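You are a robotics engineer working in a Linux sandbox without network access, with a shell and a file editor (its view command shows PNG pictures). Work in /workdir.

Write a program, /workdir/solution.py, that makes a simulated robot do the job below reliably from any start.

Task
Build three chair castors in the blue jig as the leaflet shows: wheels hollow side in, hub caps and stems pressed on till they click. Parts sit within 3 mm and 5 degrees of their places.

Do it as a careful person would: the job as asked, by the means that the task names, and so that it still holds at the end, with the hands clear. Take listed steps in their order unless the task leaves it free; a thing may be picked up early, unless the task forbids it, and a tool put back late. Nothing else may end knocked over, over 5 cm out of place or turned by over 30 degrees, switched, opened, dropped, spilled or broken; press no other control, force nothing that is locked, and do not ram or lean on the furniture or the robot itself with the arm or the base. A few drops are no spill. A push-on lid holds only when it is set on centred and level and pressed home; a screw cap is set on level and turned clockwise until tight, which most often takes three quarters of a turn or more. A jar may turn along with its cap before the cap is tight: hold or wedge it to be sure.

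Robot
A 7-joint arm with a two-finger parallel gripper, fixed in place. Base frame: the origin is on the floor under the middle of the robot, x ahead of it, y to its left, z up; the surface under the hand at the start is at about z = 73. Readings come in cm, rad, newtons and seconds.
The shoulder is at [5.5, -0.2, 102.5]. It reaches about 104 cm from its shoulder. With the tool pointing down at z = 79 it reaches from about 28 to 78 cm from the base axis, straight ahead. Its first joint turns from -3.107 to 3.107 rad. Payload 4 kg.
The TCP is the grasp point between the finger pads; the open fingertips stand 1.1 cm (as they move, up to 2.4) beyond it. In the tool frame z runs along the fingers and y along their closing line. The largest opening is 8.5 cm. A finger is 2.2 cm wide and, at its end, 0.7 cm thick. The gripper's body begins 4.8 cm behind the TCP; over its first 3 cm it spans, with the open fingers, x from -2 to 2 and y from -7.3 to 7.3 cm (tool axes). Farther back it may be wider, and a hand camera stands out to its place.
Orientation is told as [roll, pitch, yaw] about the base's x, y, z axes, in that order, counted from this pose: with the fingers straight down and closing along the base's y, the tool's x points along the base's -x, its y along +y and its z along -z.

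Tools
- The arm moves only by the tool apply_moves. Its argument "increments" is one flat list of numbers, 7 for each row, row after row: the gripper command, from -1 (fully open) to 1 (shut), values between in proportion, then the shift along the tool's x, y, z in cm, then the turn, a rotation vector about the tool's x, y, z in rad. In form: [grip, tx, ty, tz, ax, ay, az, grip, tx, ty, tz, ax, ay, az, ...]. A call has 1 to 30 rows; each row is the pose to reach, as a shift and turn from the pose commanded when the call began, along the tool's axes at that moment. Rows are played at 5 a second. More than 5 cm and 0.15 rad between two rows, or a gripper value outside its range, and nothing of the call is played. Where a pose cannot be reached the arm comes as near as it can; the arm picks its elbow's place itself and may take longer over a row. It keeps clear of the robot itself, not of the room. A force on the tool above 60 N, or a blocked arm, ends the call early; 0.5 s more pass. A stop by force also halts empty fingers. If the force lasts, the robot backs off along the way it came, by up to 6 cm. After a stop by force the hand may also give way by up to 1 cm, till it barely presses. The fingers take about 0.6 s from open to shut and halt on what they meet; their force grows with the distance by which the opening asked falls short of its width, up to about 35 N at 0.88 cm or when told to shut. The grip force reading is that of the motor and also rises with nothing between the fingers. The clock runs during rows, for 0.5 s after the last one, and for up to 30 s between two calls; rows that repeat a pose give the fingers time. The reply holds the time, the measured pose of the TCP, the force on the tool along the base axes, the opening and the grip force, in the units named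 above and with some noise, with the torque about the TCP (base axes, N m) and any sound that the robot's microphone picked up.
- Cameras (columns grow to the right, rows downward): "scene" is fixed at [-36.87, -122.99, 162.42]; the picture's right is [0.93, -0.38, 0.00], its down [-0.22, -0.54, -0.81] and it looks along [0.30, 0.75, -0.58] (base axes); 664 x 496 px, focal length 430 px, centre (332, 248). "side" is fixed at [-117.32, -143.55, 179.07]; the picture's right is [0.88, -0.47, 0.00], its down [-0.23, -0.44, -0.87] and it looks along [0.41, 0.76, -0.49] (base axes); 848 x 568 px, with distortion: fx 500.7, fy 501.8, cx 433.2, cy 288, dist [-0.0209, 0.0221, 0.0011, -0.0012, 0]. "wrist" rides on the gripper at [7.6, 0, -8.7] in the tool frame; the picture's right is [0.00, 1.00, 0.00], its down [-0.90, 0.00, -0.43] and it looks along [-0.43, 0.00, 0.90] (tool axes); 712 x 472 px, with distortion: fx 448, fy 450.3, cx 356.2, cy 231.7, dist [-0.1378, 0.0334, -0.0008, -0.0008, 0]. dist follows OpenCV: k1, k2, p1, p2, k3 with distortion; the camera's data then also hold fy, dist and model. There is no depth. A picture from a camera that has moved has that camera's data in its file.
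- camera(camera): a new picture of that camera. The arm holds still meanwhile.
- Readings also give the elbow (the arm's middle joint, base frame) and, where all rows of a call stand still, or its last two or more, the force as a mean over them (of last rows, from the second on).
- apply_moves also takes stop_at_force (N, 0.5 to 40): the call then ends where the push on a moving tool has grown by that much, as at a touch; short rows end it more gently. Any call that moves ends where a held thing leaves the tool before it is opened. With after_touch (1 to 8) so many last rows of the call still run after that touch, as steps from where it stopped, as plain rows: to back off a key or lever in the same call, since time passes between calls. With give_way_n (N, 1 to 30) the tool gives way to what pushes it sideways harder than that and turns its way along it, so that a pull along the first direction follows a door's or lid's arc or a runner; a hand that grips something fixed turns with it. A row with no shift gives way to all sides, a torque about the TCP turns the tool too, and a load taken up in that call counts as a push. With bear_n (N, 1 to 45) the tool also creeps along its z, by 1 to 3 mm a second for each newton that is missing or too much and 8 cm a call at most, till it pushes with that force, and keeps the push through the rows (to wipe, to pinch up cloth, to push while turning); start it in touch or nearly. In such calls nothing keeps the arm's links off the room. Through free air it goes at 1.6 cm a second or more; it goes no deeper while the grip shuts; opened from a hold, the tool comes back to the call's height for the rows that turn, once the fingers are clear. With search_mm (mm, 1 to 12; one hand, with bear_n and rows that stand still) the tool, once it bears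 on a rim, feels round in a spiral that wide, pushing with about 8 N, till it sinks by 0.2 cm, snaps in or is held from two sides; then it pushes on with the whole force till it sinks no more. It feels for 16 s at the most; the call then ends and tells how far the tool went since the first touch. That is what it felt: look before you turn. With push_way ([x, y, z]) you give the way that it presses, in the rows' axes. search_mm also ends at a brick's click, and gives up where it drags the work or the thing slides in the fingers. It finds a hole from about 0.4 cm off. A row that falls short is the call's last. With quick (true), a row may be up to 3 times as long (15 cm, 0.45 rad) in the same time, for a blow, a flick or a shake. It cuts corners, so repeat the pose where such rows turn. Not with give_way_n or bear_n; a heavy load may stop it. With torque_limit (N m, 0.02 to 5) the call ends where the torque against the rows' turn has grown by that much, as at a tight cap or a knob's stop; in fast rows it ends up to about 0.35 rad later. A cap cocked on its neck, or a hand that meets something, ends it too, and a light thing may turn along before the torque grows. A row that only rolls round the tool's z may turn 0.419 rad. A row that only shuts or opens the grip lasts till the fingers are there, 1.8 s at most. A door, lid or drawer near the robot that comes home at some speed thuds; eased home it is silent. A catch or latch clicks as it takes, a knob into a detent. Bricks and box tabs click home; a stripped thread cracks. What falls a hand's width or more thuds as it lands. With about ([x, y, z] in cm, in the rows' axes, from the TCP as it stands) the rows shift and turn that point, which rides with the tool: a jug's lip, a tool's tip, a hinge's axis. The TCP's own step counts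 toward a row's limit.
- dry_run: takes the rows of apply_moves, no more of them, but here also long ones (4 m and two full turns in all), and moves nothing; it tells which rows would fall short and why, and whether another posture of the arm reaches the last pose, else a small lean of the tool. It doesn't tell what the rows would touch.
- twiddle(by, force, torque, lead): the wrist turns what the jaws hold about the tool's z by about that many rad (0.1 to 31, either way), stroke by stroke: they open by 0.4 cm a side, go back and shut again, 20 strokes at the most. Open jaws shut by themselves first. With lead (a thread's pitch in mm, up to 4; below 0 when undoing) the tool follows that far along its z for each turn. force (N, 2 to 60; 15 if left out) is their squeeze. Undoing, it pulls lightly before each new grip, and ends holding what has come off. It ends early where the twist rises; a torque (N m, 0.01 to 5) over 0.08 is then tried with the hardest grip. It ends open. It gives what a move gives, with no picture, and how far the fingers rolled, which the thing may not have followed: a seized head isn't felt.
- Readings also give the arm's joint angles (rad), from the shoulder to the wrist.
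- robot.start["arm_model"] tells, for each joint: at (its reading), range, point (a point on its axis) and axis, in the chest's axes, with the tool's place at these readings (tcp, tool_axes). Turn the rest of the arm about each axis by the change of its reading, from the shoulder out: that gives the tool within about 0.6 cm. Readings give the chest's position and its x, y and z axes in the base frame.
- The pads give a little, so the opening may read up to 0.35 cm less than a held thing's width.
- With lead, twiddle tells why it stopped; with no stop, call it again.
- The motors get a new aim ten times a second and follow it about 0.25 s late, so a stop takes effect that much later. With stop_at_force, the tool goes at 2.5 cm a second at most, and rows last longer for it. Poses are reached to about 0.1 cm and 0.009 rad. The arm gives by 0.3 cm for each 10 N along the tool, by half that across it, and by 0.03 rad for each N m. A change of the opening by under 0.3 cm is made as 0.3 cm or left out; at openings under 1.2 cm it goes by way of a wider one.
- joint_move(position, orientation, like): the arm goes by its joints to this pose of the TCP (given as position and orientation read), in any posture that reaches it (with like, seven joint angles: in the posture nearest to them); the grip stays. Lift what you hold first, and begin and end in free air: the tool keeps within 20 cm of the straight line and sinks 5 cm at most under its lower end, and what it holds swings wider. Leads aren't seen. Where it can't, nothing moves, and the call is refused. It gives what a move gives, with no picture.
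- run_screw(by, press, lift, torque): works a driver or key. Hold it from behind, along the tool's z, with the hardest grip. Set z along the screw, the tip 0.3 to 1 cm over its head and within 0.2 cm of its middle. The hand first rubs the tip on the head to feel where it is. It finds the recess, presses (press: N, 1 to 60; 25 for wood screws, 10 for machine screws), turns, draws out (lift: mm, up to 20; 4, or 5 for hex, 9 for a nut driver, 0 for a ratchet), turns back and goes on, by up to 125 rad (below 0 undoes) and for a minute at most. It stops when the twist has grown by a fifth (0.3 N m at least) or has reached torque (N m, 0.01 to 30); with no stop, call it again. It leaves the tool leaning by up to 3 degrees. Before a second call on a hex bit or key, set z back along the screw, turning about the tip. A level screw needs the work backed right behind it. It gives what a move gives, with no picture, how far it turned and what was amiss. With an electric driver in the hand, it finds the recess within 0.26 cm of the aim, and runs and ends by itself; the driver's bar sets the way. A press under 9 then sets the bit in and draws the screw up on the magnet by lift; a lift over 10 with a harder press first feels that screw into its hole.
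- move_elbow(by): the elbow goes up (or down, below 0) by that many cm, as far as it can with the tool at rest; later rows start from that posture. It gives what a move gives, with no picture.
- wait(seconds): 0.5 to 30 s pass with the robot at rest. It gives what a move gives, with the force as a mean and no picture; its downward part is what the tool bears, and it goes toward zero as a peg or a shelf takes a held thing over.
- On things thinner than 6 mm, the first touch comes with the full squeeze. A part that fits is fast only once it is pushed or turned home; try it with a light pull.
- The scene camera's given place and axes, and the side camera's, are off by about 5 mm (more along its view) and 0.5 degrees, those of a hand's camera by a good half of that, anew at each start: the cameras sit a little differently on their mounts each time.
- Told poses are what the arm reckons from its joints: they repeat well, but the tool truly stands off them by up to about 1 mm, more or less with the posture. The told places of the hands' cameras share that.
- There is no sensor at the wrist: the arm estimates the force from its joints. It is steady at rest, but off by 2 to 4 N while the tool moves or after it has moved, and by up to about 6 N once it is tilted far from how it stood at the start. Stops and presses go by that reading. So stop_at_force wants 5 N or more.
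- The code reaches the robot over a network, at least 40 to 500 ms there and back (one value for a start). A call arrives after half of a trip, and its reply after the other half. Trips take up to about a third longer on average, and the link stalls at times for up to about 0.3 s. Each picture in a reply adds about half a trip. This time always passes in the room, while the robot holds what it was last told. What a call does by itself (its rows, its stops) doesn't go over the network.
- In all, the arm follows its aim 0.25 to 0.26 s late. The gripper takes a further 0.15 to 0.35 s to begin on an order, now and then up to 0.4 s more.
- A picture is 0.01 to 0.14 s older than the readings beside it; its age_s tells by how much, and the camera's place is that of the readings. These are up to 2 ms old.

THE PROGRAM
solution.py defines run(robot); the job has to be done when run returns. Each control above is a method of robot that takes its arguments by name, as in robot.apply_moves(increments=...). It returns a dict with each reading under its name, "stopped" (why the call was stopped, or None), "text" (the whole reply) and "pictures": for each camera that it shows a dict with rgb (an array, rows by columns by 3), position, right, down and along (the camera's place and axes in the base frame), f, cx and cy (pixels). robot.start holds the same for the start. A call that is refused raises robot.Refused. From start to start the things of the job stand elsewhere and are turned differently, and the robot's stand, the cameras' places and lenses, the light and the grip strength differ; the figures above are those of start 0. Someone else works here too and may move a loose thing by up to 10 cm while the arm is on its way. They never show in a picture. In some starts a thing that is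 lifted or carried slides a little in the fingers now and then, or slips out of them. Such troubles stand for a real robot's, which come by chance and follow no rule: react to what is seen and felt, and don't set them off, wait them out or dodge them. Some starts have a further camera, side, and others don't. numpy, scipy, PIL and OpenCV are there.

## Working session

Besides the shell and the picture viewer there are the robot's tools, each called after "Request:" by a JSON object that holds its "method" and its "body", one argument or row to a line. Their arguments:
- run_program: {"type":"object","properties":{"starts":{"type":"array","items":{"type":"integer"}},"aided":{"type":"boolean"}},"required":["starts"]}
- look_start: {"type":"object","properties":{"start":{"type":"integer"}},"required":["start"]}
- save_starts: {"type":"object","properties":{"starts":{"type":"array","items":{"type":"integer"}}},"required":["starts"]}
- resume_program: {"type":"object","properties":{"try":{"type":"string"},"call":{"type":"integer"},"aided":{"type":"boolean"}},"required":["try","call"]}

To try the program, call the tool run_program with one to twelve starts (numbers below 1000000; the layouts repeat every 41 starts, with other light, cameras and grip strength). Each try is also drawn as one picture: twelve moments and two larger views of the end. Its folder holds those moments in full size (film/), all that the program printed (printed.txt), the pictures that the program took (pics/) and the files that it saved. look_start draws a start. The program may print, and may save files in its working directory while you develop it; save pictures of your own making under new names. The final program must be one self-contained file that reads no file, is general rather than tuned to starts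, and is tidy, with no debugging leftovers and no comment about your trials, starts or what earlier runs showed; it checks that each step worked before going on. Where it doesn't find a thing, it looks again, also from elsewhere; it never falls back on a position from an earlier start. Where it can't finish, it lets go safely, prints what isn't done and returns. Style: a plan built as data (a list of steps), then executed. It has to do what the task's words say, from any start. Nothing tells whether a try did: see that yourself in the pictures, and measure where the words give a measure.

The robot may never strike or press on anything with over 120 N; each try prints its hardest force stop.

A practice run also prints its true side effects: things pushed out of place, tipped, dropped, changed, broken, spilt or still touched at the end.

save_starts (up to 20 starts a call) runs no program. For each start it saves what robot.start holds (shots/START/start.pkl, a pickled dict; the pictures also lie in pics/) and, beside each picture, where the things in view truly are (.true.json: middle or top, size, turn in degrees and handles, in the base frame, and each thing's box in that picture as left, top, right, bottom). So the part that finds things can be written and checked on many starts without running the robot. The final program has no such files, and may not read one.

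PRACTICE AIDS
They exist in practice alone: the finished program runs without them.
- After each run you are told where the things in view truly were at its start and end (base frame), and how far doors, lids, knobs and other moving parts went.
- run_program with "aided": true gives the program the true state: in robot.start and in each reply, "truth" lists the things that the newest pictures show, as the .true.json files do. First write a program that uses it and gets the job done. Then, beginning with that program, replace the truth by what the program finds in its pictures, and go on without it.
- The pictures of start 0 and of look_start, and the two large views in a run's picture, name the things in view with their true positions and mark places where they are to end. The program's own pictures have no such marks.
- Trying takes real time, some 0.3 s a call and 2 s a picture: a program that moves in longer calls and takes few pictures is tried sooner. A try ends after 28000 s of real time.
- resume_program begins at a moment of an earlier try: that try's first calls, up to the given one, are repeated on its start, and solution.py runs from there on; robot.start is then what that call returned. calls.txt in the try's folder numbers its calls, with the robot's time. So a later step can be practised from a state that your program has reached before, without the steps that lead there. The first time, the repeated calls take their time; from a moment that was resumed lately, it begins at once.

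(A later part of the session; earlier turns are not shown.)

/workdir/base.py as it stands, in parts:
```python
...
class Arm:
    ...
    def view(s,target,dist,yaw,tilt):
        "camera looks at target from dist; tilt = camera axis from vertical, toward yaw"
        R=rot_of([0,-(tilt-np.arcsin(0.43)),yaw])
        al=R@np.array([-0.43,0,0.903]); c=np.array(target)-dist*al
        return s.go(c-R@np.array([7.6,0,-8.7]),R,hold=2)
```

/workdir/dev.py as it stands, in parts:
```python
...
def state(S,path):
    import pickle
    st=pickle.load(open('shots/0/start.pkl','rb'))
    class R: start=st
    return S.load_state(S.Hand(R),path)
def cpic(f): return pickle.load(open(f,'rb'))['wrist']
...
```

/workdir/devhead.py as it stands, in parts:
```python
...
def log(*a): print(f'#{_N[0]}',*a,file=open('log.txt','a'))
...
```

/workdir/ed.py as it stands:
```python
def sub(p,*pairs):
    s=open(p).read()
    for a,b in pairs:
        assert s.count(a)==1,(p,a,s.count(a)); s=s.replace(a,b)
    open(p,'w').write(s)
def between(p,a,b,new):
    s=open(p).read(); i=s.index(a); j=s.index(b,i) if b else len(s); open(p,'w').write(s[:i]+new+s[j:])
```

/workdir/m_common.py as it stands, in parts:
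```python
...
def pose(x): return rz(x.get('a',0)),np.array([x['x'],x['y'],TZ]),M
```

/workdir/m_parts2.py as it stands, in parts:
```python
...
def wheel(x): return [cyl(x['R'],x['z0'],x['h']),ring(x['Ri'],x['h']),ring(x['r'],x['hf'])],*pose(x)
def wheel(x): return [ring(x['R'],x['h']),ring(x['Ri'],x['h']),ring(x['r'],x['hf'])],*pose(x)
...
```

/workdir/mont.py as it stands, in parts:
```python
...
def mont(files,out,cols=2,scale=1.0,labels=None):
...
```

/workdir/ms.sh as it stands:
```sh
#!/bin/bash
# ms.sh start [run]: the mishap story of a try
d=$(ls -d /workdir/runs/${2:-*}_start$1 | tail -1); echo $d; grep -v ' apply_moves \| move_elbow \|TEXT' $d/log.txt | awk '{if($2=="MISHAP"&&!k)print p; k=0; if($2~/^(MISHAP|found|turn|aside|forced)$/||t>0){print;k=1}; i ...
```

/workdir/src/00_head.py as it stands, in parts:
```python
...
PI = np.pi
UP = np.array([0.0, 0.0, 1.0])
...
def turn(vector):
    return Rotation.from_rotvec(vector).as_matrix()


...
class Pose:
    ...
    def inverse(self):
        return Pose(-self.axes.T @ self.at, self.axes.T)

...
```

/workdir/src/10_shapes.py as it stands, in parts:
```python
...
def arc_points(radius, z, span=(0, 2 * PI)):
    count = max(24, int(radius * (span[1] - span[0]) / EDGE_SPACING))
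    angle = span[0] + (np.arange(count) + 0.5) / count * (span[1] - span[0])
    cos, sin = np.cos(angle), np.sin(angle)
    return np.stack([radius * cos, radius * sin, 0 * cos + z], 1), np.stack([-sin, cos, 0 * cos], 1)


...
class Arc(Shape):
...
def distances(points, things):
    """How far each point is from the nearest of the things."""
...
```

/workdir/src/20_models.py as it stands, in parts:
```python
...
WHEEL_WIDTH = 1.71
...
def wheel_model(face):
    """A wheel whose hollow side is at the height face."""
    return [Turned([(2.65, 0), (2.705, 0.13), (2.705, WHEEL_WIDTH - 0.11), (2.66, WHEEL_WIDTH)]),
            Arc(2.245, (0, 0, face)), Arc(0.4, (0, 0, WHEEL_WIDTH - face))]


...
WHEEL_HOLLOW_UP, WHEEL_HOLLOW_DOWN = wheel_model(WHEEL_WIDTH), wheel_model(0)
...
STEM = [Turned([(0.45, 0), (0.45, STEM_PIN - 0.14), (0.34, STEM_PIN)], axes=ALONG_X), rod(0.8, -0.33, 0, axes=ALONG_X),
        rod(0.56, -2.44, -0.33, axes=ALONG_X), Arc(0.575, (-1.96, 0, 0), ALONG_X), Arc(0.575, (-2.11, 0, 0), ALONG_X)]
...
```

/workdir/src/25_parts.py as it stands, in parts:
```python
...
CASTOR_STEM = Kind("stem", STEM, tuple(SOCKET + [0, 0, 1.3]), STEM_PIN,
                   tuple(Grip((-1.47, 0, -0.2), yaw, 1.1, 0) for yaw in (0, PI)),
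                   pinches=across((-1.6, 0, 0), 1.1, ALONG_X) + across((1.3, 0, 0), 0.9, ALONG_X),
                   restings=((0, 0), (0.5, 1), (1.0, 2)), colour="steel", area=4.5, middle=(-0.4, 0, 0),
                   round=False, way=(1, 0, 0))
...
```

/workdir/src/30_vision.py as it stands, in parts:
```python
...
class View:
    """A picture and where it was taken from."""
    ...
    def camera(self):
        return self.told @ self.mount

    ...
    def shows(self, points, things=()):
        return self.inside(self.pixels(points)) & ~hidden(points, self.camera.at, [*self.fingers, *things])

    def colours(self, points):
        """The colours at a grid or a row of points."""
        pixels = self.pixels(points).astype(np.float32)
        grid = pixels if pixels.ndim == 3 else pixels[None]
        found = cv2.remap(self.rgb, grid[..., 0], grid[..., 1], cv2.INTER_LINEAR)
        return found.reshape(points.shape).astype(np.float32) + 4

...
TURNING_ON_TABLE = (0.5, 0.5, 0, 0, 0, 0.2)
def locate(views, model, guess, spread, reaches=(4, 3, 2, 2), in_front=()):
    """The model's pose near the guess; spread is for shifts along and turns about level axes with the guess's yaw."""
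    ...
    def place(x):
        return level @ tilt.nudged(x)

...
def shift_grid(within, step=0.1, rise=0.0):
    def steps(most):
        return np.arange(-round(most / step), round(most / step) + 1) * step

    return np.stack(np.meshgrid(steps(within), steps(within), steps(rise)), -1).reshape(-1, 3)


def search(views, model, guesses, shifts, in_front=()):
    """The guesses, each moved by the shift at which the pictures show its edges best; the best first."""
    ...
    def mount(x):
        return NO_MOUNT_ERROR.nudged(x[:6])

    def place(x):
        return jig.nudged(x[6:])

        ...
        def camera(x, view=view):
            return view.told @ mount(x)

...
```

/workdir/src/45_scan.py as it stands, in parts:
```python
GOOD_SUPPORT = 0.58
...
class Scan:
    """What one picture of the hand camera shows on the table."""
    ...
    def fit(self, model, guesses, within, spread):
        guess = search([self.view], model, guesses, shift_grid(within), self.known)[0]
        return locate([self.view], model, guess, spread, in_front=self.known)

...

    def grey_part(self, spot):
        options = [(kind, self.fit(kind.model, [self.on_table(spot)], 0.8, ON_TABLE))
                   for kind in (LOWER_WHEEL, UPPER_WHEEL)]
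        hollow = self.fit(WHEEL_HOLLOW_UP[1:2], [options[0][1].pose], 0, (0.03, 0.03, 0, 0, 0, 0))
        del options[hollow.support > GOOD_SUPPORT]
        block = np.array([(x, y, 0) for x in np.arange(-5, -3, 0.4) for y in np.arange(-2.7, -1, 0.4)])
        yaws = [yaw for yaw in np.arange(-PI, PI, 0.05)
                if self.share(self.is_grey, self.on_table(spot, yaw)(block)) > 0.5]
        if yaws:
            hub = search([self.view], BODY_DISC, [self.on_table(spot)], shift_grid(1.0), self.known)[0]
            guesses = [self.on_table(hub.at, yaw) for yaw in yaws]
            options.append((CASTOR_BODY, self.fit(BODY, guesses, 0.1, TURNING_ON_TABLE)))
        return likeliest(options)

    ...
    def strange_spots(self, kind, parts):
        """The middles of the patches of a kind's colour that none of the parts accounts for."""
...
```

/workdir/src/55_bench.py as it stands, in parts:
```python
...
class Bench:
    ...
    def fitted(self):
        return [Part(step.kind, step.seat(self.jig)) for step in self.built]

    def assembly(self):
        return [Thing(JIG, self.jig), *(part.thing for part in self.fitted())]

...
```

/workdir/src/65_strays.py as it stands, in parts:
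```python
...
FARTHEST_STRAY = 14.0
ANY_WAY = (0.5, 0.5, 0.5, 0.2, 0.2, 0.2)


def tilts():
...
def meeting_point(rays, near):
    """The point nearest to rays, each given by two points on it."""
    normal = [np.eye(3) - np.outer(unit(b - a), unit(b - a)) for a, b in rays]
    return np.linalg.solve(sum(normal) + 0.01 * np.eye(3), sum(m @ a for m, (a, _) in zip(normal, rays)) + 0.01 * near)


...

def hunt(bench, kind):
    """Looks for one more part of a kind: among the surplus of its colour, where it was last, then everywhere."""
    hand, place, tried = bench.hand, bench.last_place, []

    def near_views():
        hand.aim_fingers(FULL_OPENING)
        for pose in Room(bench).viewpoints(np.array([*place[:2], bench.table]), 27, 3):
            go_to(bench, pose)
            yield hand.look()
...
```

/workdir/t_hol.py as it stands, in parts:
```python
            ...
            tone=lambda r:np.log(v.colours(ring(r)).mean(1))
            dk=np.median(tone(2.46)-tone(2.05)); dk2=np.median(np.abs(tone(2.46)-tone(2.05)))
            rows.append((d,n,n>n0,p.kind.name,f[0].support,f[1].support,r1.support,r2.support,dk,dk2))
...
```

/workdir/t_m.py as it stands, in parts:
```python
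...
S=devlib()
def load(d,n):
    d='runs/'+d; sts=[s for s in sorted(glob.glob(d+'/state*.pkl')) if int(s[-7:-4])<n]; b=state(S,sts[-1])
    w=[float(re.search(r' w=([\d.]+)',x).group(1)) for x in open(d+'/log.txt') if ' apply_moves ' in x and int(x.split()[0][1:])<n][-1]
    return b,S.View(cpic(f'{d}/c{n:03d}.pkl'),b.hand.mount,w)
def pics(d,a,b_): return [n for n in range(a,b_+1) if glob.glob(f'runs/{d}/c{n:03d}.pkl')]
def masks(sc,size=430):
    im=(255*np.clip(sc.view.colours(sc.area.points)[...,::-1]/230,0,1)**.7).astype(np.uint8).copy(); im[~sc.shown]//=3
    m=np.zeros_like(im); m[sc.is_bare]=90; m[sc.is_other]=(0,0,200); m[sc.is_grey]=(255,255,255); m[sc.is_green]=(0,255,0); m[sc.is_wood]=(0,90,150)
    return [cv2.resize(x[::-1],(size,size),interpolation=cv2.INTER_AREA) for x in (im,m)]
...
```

```bash
cd /workdir; python - <<'E'
import pickle,numpy as np
rows=pickle.load(open('hol.pkl','rb'))
for r in rows:
    if (r[3]=='lower wheel' and (r[6]<.8 or r[8]<.7)) or (r[3]=='upper wheel' and r[6]>.1): print(r[:4],np.round(r[4:],2))
E
```

```text
('023_start10', 22, False, 'lower wheel') [0.94 0.81 1.   1.   0.67 0.76]
('023_start17', 20, False, 'lower wheel') [0.74 0.69 0.63 0.65 0.74 0.74]
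('023_start17', 20, False, 'lower wheel') [0.74 0.38 0.63 0.93 1.26 1.26]
('023_start17', 22, False, 'lower wheel') [0.66 0.44 0.6  0.63 1.2  1.2 ]
('023_start17', 24, False, 'lower wheel') [0.41 0.4  0.31 0.35 0.04 0.18]
('023_start17', 26, False, 'lower wheel') [0.7  0.72 0.5  0.55 1.19 1.19]
('023_start17', 107, True, 'lower wheel') [0.74 0.7  0.6  1.   1.19 1.19]
('023_start17', 133, True, 'lower wheel') [0.77 0.75 0.63 1.   1.24 1.24]
('023_start17', 147, True, 'lower wheel') [0.66 0.51 0.73 1.   1.18 1.18]
('023_start9', 22, False, 'lower wheel') [0.7  0.42 0.57 0.72 1.08 1.08]
('023_start9', 22, False, 'lower wheel') [0.67 0.46 0.65 0.62 1.32 1.32]
('023_start9', 22, False, 'lower wheel') [0.71 0.39 0.59 0.57 1.32 1.32]
('023_start9', 24, False, 'lower wheel') [0.69 0.43 0.62 0.61 0.95 0.95]
('023_start9', 24, False, 'lower wheel') [0.74 0.47 0.6  0.66 1.29 1.29]
('023_start9', 24, False, 'lower wheel') [ 0.5   0.48  0.49  0.52 -0.19  0.4 ]
('023_start9', 67, True, 'lower wheel') [0.58 0.39 0.63 1.   1.35 1.35]
('023_start9', 88, True, 'lower wheel') [0.65 0.39 0.56 1.   1.47 1.47]
('023_start9', 101, True, 'lower wheel') [0.69 0.39 0.67 1.   1.42 1.42]
('023_start9', 113, True, 'lower wheel') [0.7  0.47 0.67 1.   1.22 1.22]
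('024_start43', 21, False, 'lower wheel') [0.92 0.8  0.72 0.79 1.41 1.41]
('024_start43', 21, False, 'lower wheel') [0.77 0.6  0.72 0.84 1.43 1.43]
('024_start43', 21, False, 'lower wheel') [0.78 0.46 0.7  1.   1.4  1.4 ]
('024_start43', 23, False, 'lower wheel') [0.84 0.83 0.71 1.   1.46 1.46]
('024_start43', 23, False, 'lower wheel') [0.77 0.44 0.74 1.   1.44 1.44]
('024_start45', 19, False, 'lower wheel') [0.75 0.82 0.56 0.57 1.07 1.07]
('024_start45', 21, False, 'lower wheel') [0.82 0.46 0.62 0.72 0.86 0.86]
('024_start45', 21, False, 'upper wheel') [ 0.39  0.8   0.39  0.38 -0.04  0.06]
('024_start45', 21, False, 'lower wheel') [ 0.48  0.4   0.54  0.6  -0.24  0.48]
('024_start45', 21, False, 'lower wheel') [0.57 0.5  0.62 0.6  1.24 1.24]
('024_start45', 23, False, 'lower wheel') [0.86 0.34 0.79 1.   1.16 1.2 ]
('024_start45', 23, False, 'lower wheel') [ 0.53  0.47  0.55  0.53 -0.18  0.36]
('024_start45', 64, True, 'lower wheel') [0.78 0.77 0.68 1.   0.85 0.85]
('024_start45', 95, True, 'lower wheel') [0.76 0.44 0.72 1.   1.24 1.24]
('024_start48', 22, False, 'lower wheel') [0.87 0.54 0.74 0.93 1.36 1.36]
('024_start48', 22, False, 'lower wheel') [0.74 0.47 0.7  1.   1.17 1.17]
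('024_start48', 24, False, 'lower wheel') [ 0.56  0.46  0.52  0.52 -0.18  0.4 ]
('024_start48', 24, False, 'lower wheel') [0.87 0.45 0.74 1.   1.27 1.27]
('024_start48', 24, False, 'lower wheel') [0.81 0.5  0.8  0.83 1.12 1.12]
('024_start48', 72, True, 'lower wheel') [0.81 0.79 0.71 1.   1.35 1.35]
('024_start48', 100, True, 'lower wheel') [0.67 0.32 0.79 1.   1.25 1.25]
('024_start52', 19, False, 'lower wheel') [0.65 0.47 0.56 0.57 0.95 0.95]
('024_start52', 19, False, 'lower wheel') [0.82 0.76 0.74 0.77 1.07 1.07]
('024_start52', 21, False, 'lower wheel') [0.81 0.39 0.69 0.78 1.26 1.26]
('024_start52', 21, False, 'lower wheel') [0.89 0.8  0.64 0.77 1.37 1.37]
('024_start52', 23, False, 'lower wheel') [0.58 0.49 0.62 0.72 1.13 1.13]
('024_start52', 23, False, 'lower wheel') [0.83 0.44 0.68 1.   1.35 1.35]
('024_start52', 75, True, 'lower wheel') [0.79 0.64 0.79 1.   1.14 1.14]
('024_start52', 89, True, 'lower wheel') [0.82 0.74 0.77 1.   1.3  1.3 ]
('024_start52', 102, True, 'lower wheel') [0.84 0.79 0.72 1.   1.45 1.45]
('024_start53', 21, False, 'lower wheel') [ 0.58  0.5   0.55  0.55 -0.13  0.4 ]
('024_start53', 23, False, 'lower wheel') [ 0.53  0.52  0.45  0.39 -0.08  0.35]
('024_start55', 21, False, 'lower wheel') [ 0.58  0.51  0.65  0.64 -0.16  0.52]
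('024_start59', 21, False, 'lower wheel') [0.83 0.71 1.   1.   0.5  0.51]
('024_start59', 23, False, 'upper wheel') [ 0.36  0.89  0.2   0.23 -0.01  0.06]
('024_start60', 19, False, 'lower wheel') [0.72 0.59 0.56 0.61 1.08 1.08]
('024_start60', 21, False, 'lower wheel') [ 0.45  0.48  0.47  0.46 -0.11  0.33]
('024_start60', 21, False, 'lower wheel') [0.84 0.57 0.7  0.67 1.28 1.28]
('024_start60', 23, False, 'lower wheel') [0.66 0.48 0.78 0.82 1.18 1.18]
('024_start60', 23, False, 'lower wheel') [0.7  0.49 0.66 0.68 1.21 1.21]
('024_start60', 23, False, 'upper wheel') [ 0.34  0.89  0.15  0.16 -0.01  0.03]
('024_start60', 23, False, 'upper wheel') [0.27 0.79 0.11 0.15 0.01 0.02]
('024_start60', 77, True, 'lower wheel') [0.82 0.7  0.7  1.   1.28 1.28]
('024_start60', 98, True, 'lower wheel') [0.83 0.77 0.76 1.   1.26 1.26]
('025_start44', 22, False, 'lower wheel') [ 0.46  0.45  0.53  0.57 -0.05  0.34]
('025_start44', 26, False, 'lower wheel') [0.85 0.77 0.7  0.72 1.45 1.45]
('025_start47', 22, False, 'lower wheel') [ 0.44  0.49  0.37  0.44 -0.01  0.38]
('025_start47', 22, False, 'lower wheel') [0.86 0.46 0.72 0.71 1.81 1.81]
('025_start47', 22, False, 'lower wheel') [0.67 0.45 0.69 0.84 1.4  1.4 ]
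('025_start47', 24, False, 'lower wheel') [0.67 0.48 0.73 1.   1.49 1.49]
('025_start47', 24, False, 'lower wheel') [0.76 0.43 0.7  0.99 1.7  1.7 ]
('025_start47', 67, True, 'lower wheel') [0.76 0.42 0.68 1.   1.64 1.64]
('025_start47', 79, True, 'lower wheel') [0.73 0.43 0.69 1.   1.49 1.49]
('025_start52', 19, False, 'lower wheel') [0.81 0.78 0.72 0.64 1.14 1.14]
('025_start52', 19, False, 'lower wheel') [0.75 0.53 0.56 0.57 0.99 0.99]
('025_start52', 21, False, 'lower wheel') [0.82 0.73 0.7  0.95 0.86 0.86]
('025_start52', 21, False, 'lower wheel') [0.87 0.8  0.64 0.71 1.34 1.34]
('025_start52', 21, False, 'lower wheel') [0.75 0.42 0.63 0.76 1.26 1.26]
('025_start52', 23, False, 'lower wheel') [0.84 0.28 0.64 1.   1.37 1.37]
('025_start52', 23, False, 'lower wheel') [0.62 0.46 0.67 0.69 1.13 1.13]
('025_start53', 21, False, 'upper wheel') [0.42 0.87 0.23 0.24 0.01 0.03]
('025_start53', 23, False, 'lower wheel') [ 0.5   0.5   0.4   0.37 -0.11  0.42]
('025_start55', 21, False, 'lower wheel') [0.51 0.5  0.43 0.66 0.65 0.65]
('025_start59', 21, False, 'lower wheel') [0.85 0.75 1.   1.   0.49 0.5 ]
('025_start59', 21, False, 'upper wheel') [ 0.45  0.83  0.35  0.36 -0.03  0.04]
('025_start9', 22, False, 'lower wheel') [0.62 0.52 0.64 0.6  1.3  1.3 ]
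('025_start9', 22, False, 'lower wheel') [0.65 0.44 0.6  0.63 1.34 1.34]
('025_start9', 22, False, 'lower wheel') [0.65 0.49 0.57 0.61 1.1  1.1 ]
('025_start9', 24, False, 'lower wheel') [0.74 0.31 0.6  0.65 1.28 1.28]
('025_start9', 24, False, 'lower wheel') [0.7  0.43 0.61 1.   1.3  1.3 ]
('025_start9', 24, False, 'lower wheel') [0.71 0.44 0.59 0.62 0.94 0.94]
('025_start9', 67, True, 'lower wheel') [0.61 0.35 0.64 1.   1.32 1.32]
('025_start9', 91, True, 'lower wheel') [0.61 0.44 0.59 1.   1.24 1.24]
('028_start10', 22, False, 'lower wheel') [0.91 0.79 1.   1.   0.66 0.73]
('028_start13', 24, False, 'lower wheel') [ 0.51  0.51  0.5   0.5  -0.08  0.49]
('028_start15', 23, False, 'lower wheel') [ 0.48  0.5   0.43  0.36 -0.27  0.6 ]
('028_start4', 21, False, 'lower wheel') [0.96 0.87 1.   1.   0.69 0.69]
('028_start9', 22, False, 'lower wheel') [0.68 0.38 0.59 0.67 1.1  1.1 ]
('028_start9', 22, False, 'lower wheel') [0.68 0.45 0.6  0.64 1.33 1.33]
('028_start9', 22, False, 'lower wheel') [0.71 0.5  0.65 0.64 1.35 1.35]
('028_start9', 24, False, 'lower wheel') [0.73 0.46 0.63 0.64 0.94 0.94]
('028_start9', 24, False, 'lower wheel') [ 0.47  0.47  0.42  0.45 -0.23  0.38]
('028_start9', 24, False, 'lower wheel') [ 0.46  0.47  0.52  0.53 -0.1   0.34]
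('028_start9', 117, True, 'lower wheel') [0.6  0.38 0.62 1.   1.34 1.34]
('028_start9', 129, True, 'lower wheel') [0.71 0.42 0.56 1.   1.48 1.48]
('028_start9', 146, True, 'lower wheel') [0.53 0.5  0.55 1.   1.52 1.52]
('028_start9', 165, True, 'lower wheel') [0.57 0.5  0.55 1.   1.56 1.56]
('028_start9', 184, True, 'lower wheel') [0.53 0.51 0.56 1.   1.53 1.53]
('028_start9', 203, True, 'lower wheel') [0.53 0.5  0.53 1.   1.49 1.49]
('028_start9', 222, True, 'lower wheel') [0.66 0.44 0.53 1.   1.51 1.51]
('028_start9', 241, True, 'lower wheel') [0.49 0.51 0.53 1.   1.57 1.57]
('028_start9', 260, True, 'lower wheel') [0.54 0.46 0.55 1.   1.47 1.47]
('028_start9', 264, True, 'lower wheel') [0.7  0.64 0.63 1.   1.23 1.23]
('028_start9', 354, True, 'lower wheel') [0.62 0.43 0.54 1.   1.42 1.42]
('028_start9', 374, True, 'lower wheel') [0.66 0.47 0.54 1.   1.43 1.43]
('028_start9', 394, True, 'lower wheel') [0.61 0.44 0.56 1.   1.42 1.42]
('028_start9', 414, True, 'lower wheel') [0.71 0.49 0.56 1.   1.43 1.43]
('028_start9', 434, True, 'lower wheel') [0.62 0.39 0.61 1.   1.42 1.42]
```

```bash
cd /workdir; cat > t_hol2.py <<'E'
from t_m import *
for d in ['028_start9','025_start9','023_start17','025_start47','024_start45','024_start60','028_start10','028_start2','025_start59','028_start13']:
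    sts=sorted(glob.glob(f'runs/{d}/state*.pkl')); b=state(S,sts[0]); n0=int(sts[0][-7:-4])
    vs=[S.View(cpic(f'runs/{d}/c{n:03d}.pkl'),b.hand.mount,8.52) for n in pics(d,2,n0)]
    out=[]
    for k,model in (('lower wheel',S.WHEEL_HOLLOW_UP[1:2]),('lower wheel',S.WHEEL_HOLLOW_UP),('body',S.BODY),('axle',S.AXLE),('hub cap',S.CAP)):
        o=[]
        for p in b.loose:
            if p.kind.name==k:
                f=S.locate([v for v in vs if v.shows(p.pose.at[None])[0]],model,p.pose,(.3,.3,.3,0,0,.1*(k=='body')))
                o.append((f.pose.at[2]-b.table,f.support))
        out.append(np.mean(o,0).round(2))
    print(d,b.jig.at.round(2),b.hand.mount.at.round(2),*out)
E
timeout 560 python t_hol2.py; grep -h -i -m3 'wheel' runs/028_start9/*.txt | head -5; ls runs/028_start9 | grep -v pkl
```

```text
028_start9 [ 26.81 -41.63  74.21] [-0.04 -0.15 -0.01] [-0.13  0.66] [0.01 0.72] [-0.02  0.74] [0.02 0.77] [0.06 0.79]
025_start9 [ 26.81 -41.63  74.2 ] [-0.05 -0.14 -0.01] [-0.12  0.67] [0.02 0.72] [-0.02  0.72] [0.02 0.78] [0.07 0.83]
023_start17 [ 48.54 -25.46  74.17] [0.22 0.08 0.33] [0.01 0.66] [0.05 0.67] [-0.02  0.69] [0.05 0.75] [0.05 0.74]
025_start47 [ 58.5  -20.49  74.25] [-0.19 -0.   -0.27] [-0.12  0.87] [-0.    0.79] [0.  0.8] [0.06 0.84] [0.04 0.85]
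024_start45 [ 33.94 -48.83  74.26] [-0.09  0.04 -0.23] [-0.03  0.73] [0.   0.73] [0.02 0.78] [-0.01  0.87] [0.1  0.79]
024_start60 [ 23.4  -45.34  74.15] [ 0.1  -0.05  0.02] [0.01 0.73] [0.04 0.75] [-0.    0.76] [0.02 0.81] [0.1  0.77]
028_start10 [ 53.49 -25.49  74.1 ] [ 0.04 -0.14  0.5 ] [0.09 0.98] [0.09 0.9 ] [-0.    0.88] [-0.03  0.88] [0.   0.88]
028_start2 [ 23.44 -59.33  74.22] [-0.1   0.13  0.35] [0.03 0.95] [0.05 0.9 ] [-0.01  0.86] [0.  0.9] [0.   0.85]
025_start59 [ 43.42 -30.42  74.22] [-0.01  0.32 -0.41] [0.05 0.92] [0.07 0.88] [-0.03  0.84] [0.   0.86] [0.03 0.84]
028_start13 [ 30.45 -52.33  74.22] [-0.1  -0.37  0.18] [-0.03  0.94] [-0.    0.76] [-0.01  0.84] [0.   0.82] [0.07 0.85]
#115 cheapest the lower wheel 0.04
#117 above lower wheel of castor 1 5.5 0 (array([-0.019,  0.014,  0.   ]), 0.6)
#117 cheapest the lower wheel 0.04
At the lower wheel of castor 2: the lower wheel is not where it was seen.
At the lower wheel of castor 2: the lower wheel is not where it was seen.
calls.txt
film
film.png
log.txt
pics
printed.txt
solution.py
```

```bash
cd /workdir; ls shots | tr '\n' ' '; python - <<'E'
import json,glob
for s in ('0','9','17','10','6'):
    f=glob.glob(f'shots/{s}/pics/*scene*.true.json')
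    if not f: continue
    t=json.load(open(f[0])); t=t if isinstance(t,list) else t.get('things',t)
    print(s,sorted({(x['name'].rstrip(' 0123456789'),str(x.get('size'))) for x in t}))
E
cat > t_hol3.py <<'E'
from t_m import *
for d in ['028_start9','023_start17','025_start47','024_start45','024_start60','028_start10','028_start2','025_start59','028_start13']:
    sts=sorted(glob.glob(f'runs/{d}/state*.pkl')); b=state(S,sts[0]); n0=int(sts[0][-7:-4])
    vs=[S.View(cpic(f'runs/{d}/c{n:03d}.pkl'),b.hand.mount,8.52) for n in pics(d,2,n0)]
    o=[]
    for r in np.arange(2.1,2.41,.05):
        model=[S.Arc(r,(0,0,1.71))]
        fs=[S.locate([v for v in vs if v.shows(p.pose.at[None])[0]],model,p.pose,(.3,.3,.3,0,0,0)) for p in b.loose if p.kind.name=='lower wheel']
        o.append(np.mean([(f.pose.at[2]-b.table,f.support) for f in fs],0).round(2))
    print(d,*o)
E
timeout 500 python t_hol3.py
```

```text
0 1 10 11 12 13 14 15 16 17 18 19 2 3 4 5 6 7 8 9 028_start9 [0.14 0.68] [0.11 0.95] [0.02 0.99] [-0.07  0.62] [-0.17  0.44] [-0.26  0.43] [-0.36  0.49]
023_start17 [0.06 0.61] [0.07 0.9 ] [0.04 1.  ] [0.01 0.63] [0.02 0.46] [-0.07  0.46] [-0.1   0.51]
025_start47 [0.13 0.68] [0.05 0.8 ] [-0.  1.] [-0.14  0.83] [-0.16  0.5 ] [-0.15  0.45] [-0.14  0.53]
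024_start45 [0.12 0.69] [0.08 0.85] [0.05 0.99] [-0.04  0.67] [-0.12  0.46] [-0.19  0.38] [-0.02  0.57]
024_start60 [0.13 0.68] [0.06 0.89] [0.06 0.99] [0.   0.69] [-0.06  0.51] [-0.21  0.49] [-0.07  0.61]
028_start10 [0.11 0.57] [0.14 0.74] [0.09 0.97] [0.09 0.97] [0.04 0.61] [-0.02  0.46] [-0.2   0.51]
028_start2 [0.28 0.6 ] [0.17 0.75] [0.11 0.98] [0.02 0.93] [-0.12  0.53] [-0.14  0.44] [-0.35  0.48]
025_start59 [0.12 0.66] [0.13 0.81] [0.08 0.99] [0.05 0.88] [0.02 0.55] [-0.04  0.48] [-0.15  0.54]
028_start13 [0.26 0.56] [0.16 0.8 ] [0.05 1.  ] [-0.05  0.87] [-0.19  0.5 ] [-0.28  0.39] [-0.24  0.45]
```

```bash
cd /workdir; python - <<'E'
from ed import *
sub('src/20_models.py',("Arc(2.245, (0, 0, face))","Arc(2.21, (0, 0, face))"))
sub('src/45_scan.py',("""        hollow = self.fit(WHEEL_HOLLOW_UP[1:2], [options[0][1].pose], 0, (0.03, 0.03, 0, 0, 0, 0))
        del options[hollow.support > GOOD_SUPPORT]
""","""        del options[self.is_hollow(options[0][1].pose)]
"""),("""    def grey_part(self, spot):
""","""    def is_hollow(self, wheel):
        \"\"\"Whether a wheel's top is shaded differently inside its rim.\"\"\"
        rim, inside = (self.view.colours(wheel(radius * arc_points(1.0, 0)[0] + WHEEL_WIDTH * UP)).mean(1)
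                       for radius in (2.45, 2.0))
        return bool(np.median(np.abs(np.log(rim / inside))) > 0.2)

    def grey_part(self, spot):
"""))
sub('t_hol.py',("tone(2.46)-tone(2.05)); dk2=np.median(np.abs(tone(2.46)-tone(2.05)))","tone(2.45)-tone(2.0)); dk2=np.median(np.abs(tone(2.45)-tone(2.0)))"))
E
timeout 560 python t_hol.py
```

```text
0 lower wheel 211
[[ 0.43  0.48  0.55  0.88  0.95  0.96  0.99]
 [ 0.28  0.34  0.41  0.53  0.86  0.88  0.91]
 [ 0.35  0.44  0.59  1.    1.    1.    1.  ]
 [ 0.37  0.42  0.62  1.    1.    1.    1.  ]
 [-0.33 -0.18  0.03  1.22  1.43  1.5   1.73]
 [ 0.2   0.34  0.51  1.22  1.43  1.5   1.73]]
0 upper wheel 194
[[ 0.24  0.29  0.42  0.58  0.64  0.65  0.67]
 [ 0.44  0.65  0.71  0.85  0.94  0.95  0.97]
 [ 0.    0.    0.    0.    0.03  0.33  0.35]
 [ 0.    0.    0.    0.    0.28  0.33  0.38]
 [-0.04 -0.03 -0.01  0.    0.01  0.01  0.02]
 [ 0.01  0.01  0.01  0.02  0.05  0.06  0.06]]
1 lower wheel 144
[[0.63 0.64 0.68 0.82 0.89 0.9  0.92]
 [0.31 0.33 0.38 0.73 0.83 0.86 0.86]
 [0.54 0.57 0.64 0.98 1.   1.   1.  ]
 [1.   1.   1.   1.   1.   1.   1.  ]
 [0.76 0.79 0.91 1.19 1.45 1.49 1.59]
 [0.76 0.79 0.91 1.19 1.45 1.49 1.59]]
1 upper wheel 118
[[ 0.33  0.34  0.44  0.6   0.65  0.66  0.67]
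 [ 0.56  0.58  0.66  0.82  0.88  0.9   0.9 ]
 [ 0.    0.    0.    0.    0.01  0.03  0.03]
 [ 0.    0.    0.    0.    0.01  0.03  0.03]
 [-0.03 -0.02 -0.02 -0.01  0.01  0.01  0.02]
 [ 0.01  0.01  0.01  0.02  0.04  0.07  0.07]]
```

```bash
cd /workdir; grep -h 'slipped out' runs/0{14,17,2[3-5]}*/log.txt | grep MISHAP | awk '{$1="";print}' | sort | uniq -c; grep -l 'stem slipped' runs/*/log.txt; for s in 13 4; do ./ms.sh $s 028 | grep -A14 "forced slip ('stem" | head -24; done
```

```text
      3  MISHAP the axle slipped out
      3  MISHAP the body slipped out
      3  MISHAP the hub cap slipped out
      1  MISHAP the lower wheel slipped out
      3  MISHAP the upper wheel slipped out
runs/028_start4/log.txt
#735 forced slip ('stem', 1) [-9.184 -1.851 8.946]
#735 MISHAP forced slip
#752 found stem (([-3.012, 9.881, 3.115]), 23, (3.02), .35)
#759 found stem (([-1.755, 10.937, 1.814]), 1, (2.21), .33)
#766 found stem (([ 2.514, -13.093, .644]), 63, (-.22), .26)
#832 found stem (([-6.998, -4.274, -.421]), 7, (-.03), .87)
#832 turn 1.1 15 .0
#836 MISHAP the fingers met something on the way down
#852 found stem (([ -5.599, -10.412, 1.07 ]), 12, (1.39), .3)
#859 found stem (([-1.785, 10.937, 2.693]), 32, (2.44), .42)
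#873 found stem (([-7. , -4.281, -.413]), 8, (-.04), .85)
#873 turn 1.1 15 .0
#877 MISHAP the fingers met something on the way down
#893 found stem (([ 2.36 , -10.07 , 2.288]), 7, (2.68), .38)
#900 found stem (([-2.523, 10.604, 2.734]), 66, (1.79), .31)
#536 forced slip ('stem', 1) [-9.154 -1.892 5.917]
#536 MISHAP forced slip
#553 found stem (([-6.395, -1.928, .903]), 61, (.02), .86)
#553 turn .9 15 .0
#559 down [-.023 -.005 .003] .71 .85 [-.048 -.066 .026]
#560 shut 1.56 [-.045 -.041 .006]
#561 aside [-7.789 21.23 1.326] 45 0
#583 found stem (([-7.607, 21.142, -.354]), 7, (.05), .71)
#589 cheapest the seat 1.84
#592 MISHAP the stem slipped out
#606 found stem (([-6.633, 2.354, -.4 ]), 7, (-.01), .86)
#606 turn .9 21 -.26
#610 MISHAP the fingers met something on the way down
#626 found stem (([-6.637, 2.343, -.414]), 7, (-.01), .84)
#626 turn .9 21 -.26
```

```bash
cd /workdir; grep -n 'examine' runs/028_start13/log.txt | sed -n '/#7[4-9]\|#8[0-3]/p' | cut -c1-90; cat > t_sp.py <<'E'
from t_m import *
d=sys.argv[1]; ns=pics(d,int(sys.argv[2]),int(sys.argv[2])+12)[:3]; ims=[]
for n in ns:
    b,v=load(d,n); sc=S.Scan(v,b.table,b.table_colour,b.assembly()); im,m=masks(sc,500)
    for s in sc.strange_spots(S.CASTOR_STEM,b.loose+b.fitted()):
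        q=(s[:2]-sc.area.middle[:2]+sc.area.half)/(2*sc.area.half)*500
        for x in (im,m): cv2.circle(x,(int(q[0]),int(500-q[1])),9,(0,255,255),1)
        print(n,b.jig.inverse()(s).round(1),end='; ')
    ims+=[im,m]
mont.mont(ims[::2]+ims[1::2],'v/a.png',3,1)
E
timeout 200 python t_sp.py 028_start13 737
```

```text
932:#752 examine stem [-6.599 10.57  -0.2  ] 1
939:#759 examine stem [-4.389 12.16  -0.2  ] 1
946:#766 examine stem [  3.218 -13.099  -0.2  ] 0
952:#771 examine stem [-9.184 -1.851  1.8  ] 0
988:#832 examine stem [-7.074 -4.232 -0.2  ] 0
739 [ 3.3 12.3 -0.2]; 739 [-4.4 12.2 -0.2]; 741 [ 3.1 12.1 -0.2]; 741 [-6.6 10.6 -0.2]; 741 [-13.1  10.4  -0.2]; 741 [-20.4  20.4  -0.2]; 744 [  3.2 -13.1  -0.2]; 
```

View /workdir/v/a.png

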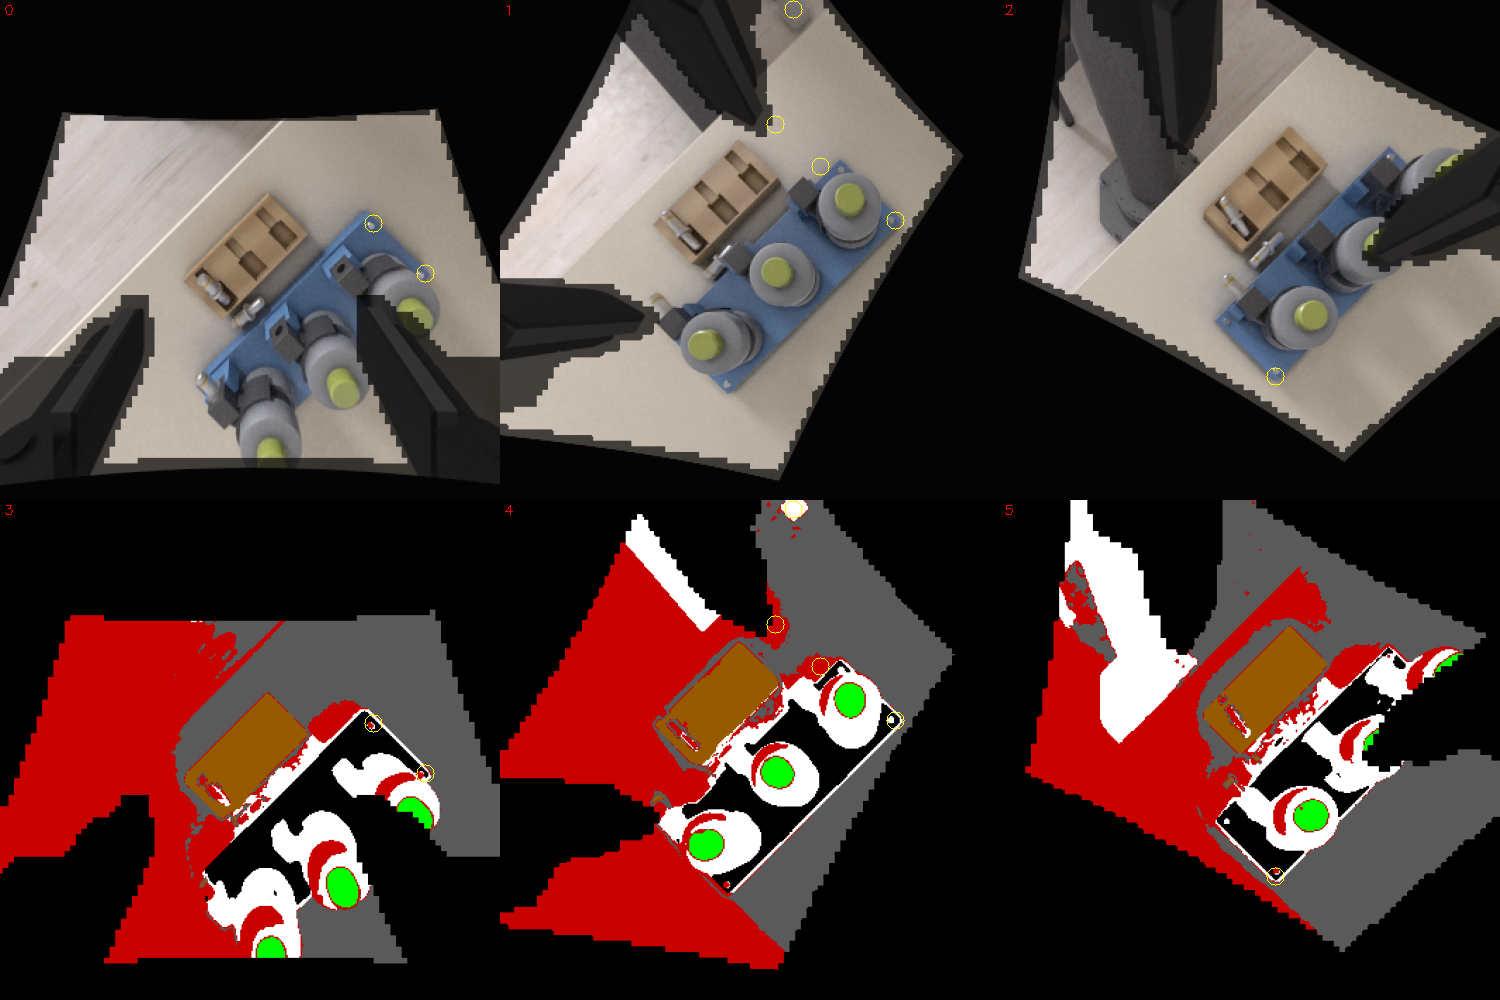

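```bash
cd /workdir; grep -n "forced slip ('stem" runs/0*/log.txt | cut -c1-110; cat > t_sp2.py <<'E'
from t_m import *
ims=[]
for a in sys.argv[1:]:
  d,n0=a.split(':'); n0=int(n0)
  for n in pics(d,n0,n0+12)[:3]:
    b,v=load(d,n); sc=S.Scan(v,b.table,b.table_colour,b.assembly()); im,m=masks(sc,1500)
    plain=cv2.erode((sc.shown&(sc.blue<0.55)&~sc.is_green&~sc.is_wood).astype(np.float32),np.ones((3,3)))
    L=sc.light
    blur=lambda x:cv2.GaussianBlur(x,(0,0),1.5)
    fine=np.abs(L-blur(L*plain)/np.maximum(blur(plain),1e-3))*plain
    e=blur(fine)
    h=cv2.applyColorMap(np.clip(e/0.1*255,0,255).astype(np.uint8),cv2.COLORMAP_TURBO)[::-1]; h=cv2.resize(h,(1500,1500))
    c=b.jig((-5,0,0)); q=(c[:2]-sc.area.middle[:2]+sc.area.half)/(2*sc.area.half)*1500; q[1]=1500-q[1]
    cut=lambda x:cv2.resize(cv2.getRectSubPix(x,(900,900),(float(q[0]),float(q[1]))),(260,260),interpolation=cv2.INTER_AREA)
    ims+=[cut(im),cut(h)]
mont.mont(ims,'v/a.png',6,1)
E
timeout 200 python t_sp2.py 028_start13:737 028_start4:538 028_start4:594 028_start4:563
```

```text
runs/022_start9/log.txt:597:#449 forced slip ('stem', 1) [-9.117 -1.959  4.604]
runs/028_start13/log.txt:917:#735 forced slip ('stem', 1) [-9.184 -1.851  8.946]
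runs/028_start15/log.txt:754:#605 forced slip ('stem', 0) [ -9.249 -10.415   9.038]
runs/028_start2/log.txt:843:#658 forced slip ('stem', 1) [-9.149 -2.001  9.022]
runs/028_start4/log.txt:699:#536 forced slip ('stem', 1) [-9.154 -1.892  5.917]
```

View /workdir/v/a.png

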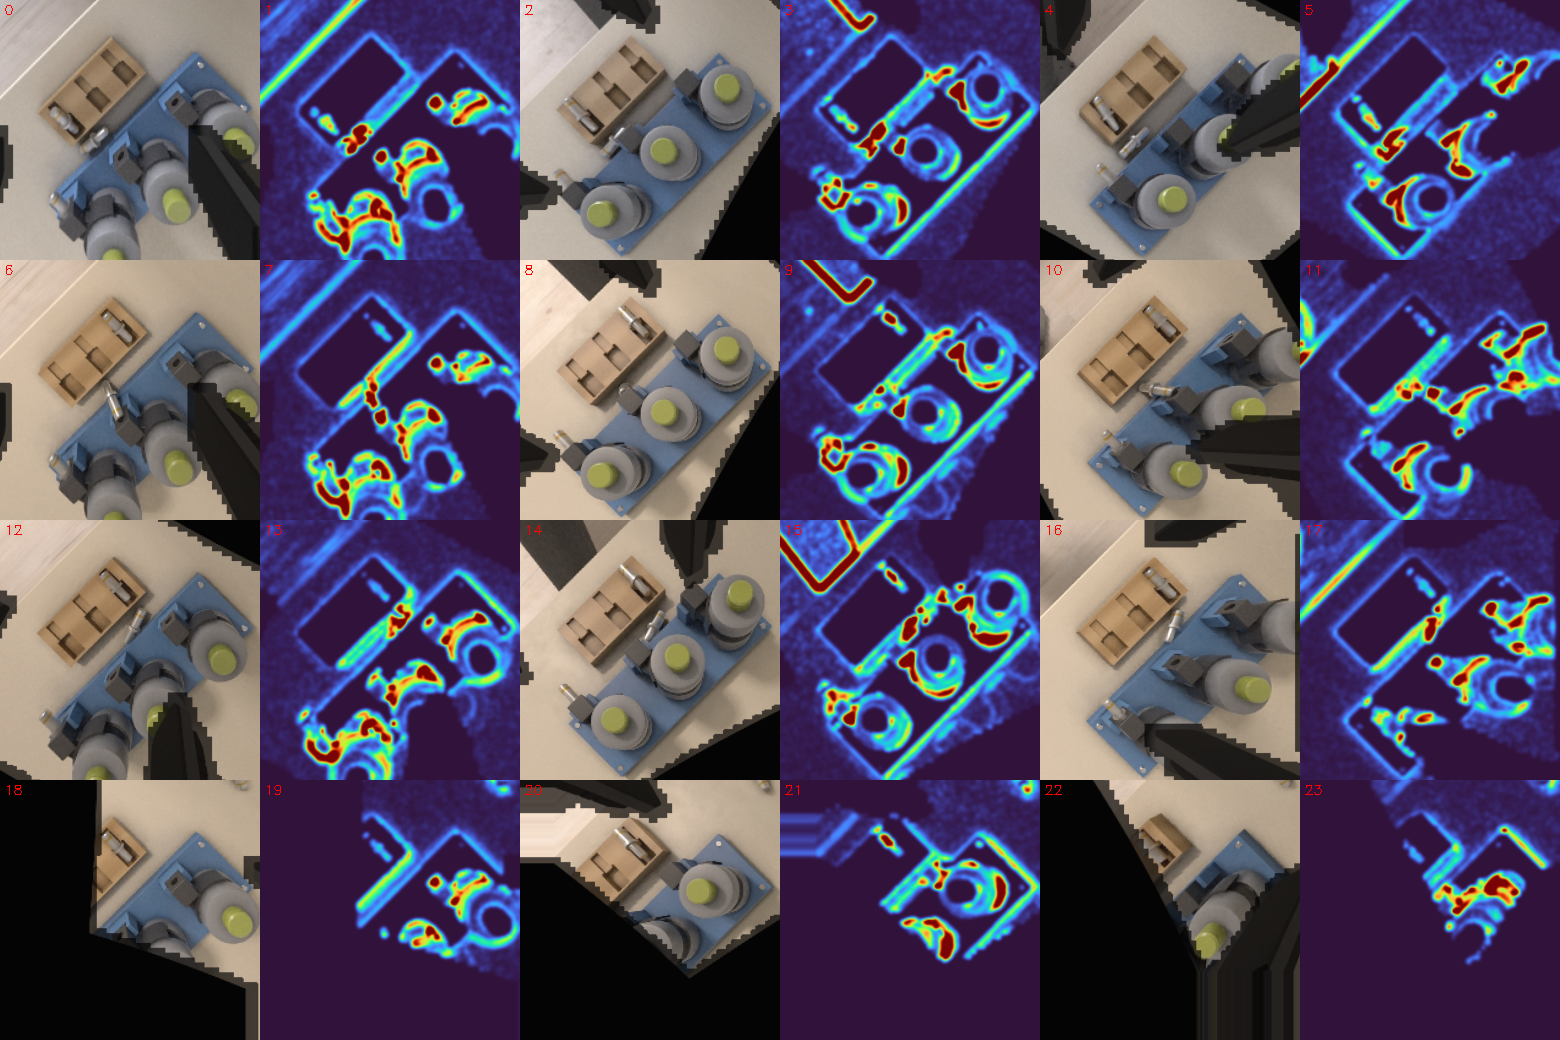

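```bash
cd /workdir; python - <<'E'
from ed import *
sub('src/65_strays.py',('''def hunt(bench, kind):''','''def stem_spots(bench, views, place):
    """Where round a place the views show the edges of a stem lying on the table, whose colour tells little."""
    things, fits = bench.things(), []
    turns = [turn(yaw * UP) @ turn((0, -STEM_REST_TILT, 0)) for yaw in np.arange(0, 2 * PI, PI / 18)]
    for tile in np.array([*place[:2], bench.table + 0.8]) + shift_grid(16, 4):
        shifts = shift_grid(2, 0.15)
        shifts = shifts[distances(tile + shifts, things) > 0.6]
        showing = [view for view in views if view.shows(tile[None])[0]]
        if len(shifts) and showing:
            guess = search(showing, STEM, [Pose(tile, axes) for axes in turns], shifts)[0]
            fits.append(locate(showing, STEM, guess, TURNING_ON_TABLE, (3, 2, 2), things))
    fits.sort(key=lambda fit: -fit.support)
    log("stems", [(bench.jig.inverse()(f.pose.at), round(f.support, 2), round(f.shown, 2)) for f in fits[:4]])
    return [fit.pose(CASTOR_STEM.middle) for fit in fits if fit.support > 0.5 and fit.shown > 0.4]


def hunt(bench, kind):'''),("ANY_WAY = (0.5, 0.5, 0.5, 0.2, 0.2, 0.2)\n","ANY_WAY = (0.5, 0.5, 0.5, 0.2, 0.2, 0.2)\nSTEM_REST_TILT = 0.12\n"))
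E
cat > t_sp3.py <<'E'
from t_m import *
import time
S.log=lambda *a:print(re.sub(r'\s+',' ',str(a).replace('array','')))
for a in sys.argv[1:]:
    d,n0=a.split(':'); n0=int(n0); ns=pics(d,n0,n0+14)[:3]; b=load(d,ns[0])[0]; vs=[load(d,n)[1] for n in ns]
    rays=[(v.camera.at,v.camera((0,0,1))) for v in vs]; t=time.time()
    print(a,end=' '); S.stem_spots(b,vs,S.meeting_point(rays,b.jig.at)); print(round(time.time()-t))
E
./ms.sh 2 028 | grep -A4 "forced slip ('stem"; timeout 550 python t_sp3.py 028_start13:737 028_start4:538 028_start4:594 028_start4:563 028_start15:607 028_start2:660
```

```text
#658 forced slip ('stem', 1) [-9.149 -2.001 9.022]
#658 MISHAP forced slip
#680 found stem (([-12.733, 1.908, 1.017]), 7, (1.42), .8)
028_start13:737 ('stems', [(([-7.019, -3.876, -0.4 ]), 0.79, 0.92), (([-6.3 , -1.716, -0.4 ]), 0.45, 0.75), (([-7.986, -2.272, -0.4 ]), 0.43, 0.75), (([-6.31 , -1.882, -0.4 ]), 0.41, 0.75)])
18
028_start4:538 ('stems', [(([-6.925, -1.782, -0.4 ]), 0.53, 0.49), (([-20.92 , 10.944, -0.4 ]), 0.48, 0.26), (([-6.322, -1.986, -0.4 ]), 0.47, 0.56), (([-6.259, -1.857, -0.4 ]), 0.45, 0.66)])
19
028_start4:594 ('stems', [(([-6.497, 1.961, -0.4 ]), 0.84, 0.95), (([-6.365, 4.239, -0.4 ]), 0.47, 0.93), (([-7.258, 3.986, -0.4 ]), 0.46, 0.9), (([-8.113, -0.086, -0.4 ]), 0.44, 0.74)])
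19
028_start4:563 ('stems', [(([-7.996, 21.25 , -0.4 ]), 0.76, 0.98), (([-8.043, 4.974, -0.4 ]), 0.39, 0.87), (([-5.655, 20.579, -0.4 ]), 0.39, 0.94), (([-6.212, -1.159, -0.4 ]), 0.36, 0.48)])
20
028_start15:607 ('stems', [(([ 4.204, 6.971, -0.4 ]), 0.39, 0.35), (([ 4.259, -8.1 , -0.4 ]), 0.36, 0.4), (([-8.074, 4.159, -0.4 ]), 0.31, 0.62), (([-14.282, 6.795, -0.4 ]), 0.31, 0.17)])
18
028_start2:660 ('stems', [(([ 4.19, -10.57, -0.4 ]), 0.4, 0.34), (([-6.102, 5.762, -0.4 ]), 0.38, 0.67), (([-8.061, 4.168, -0.4 ]), 0.36, 0.67), (([-8.099, -3.878, -0.4 ]), 0.35, 0.85)])
17
```

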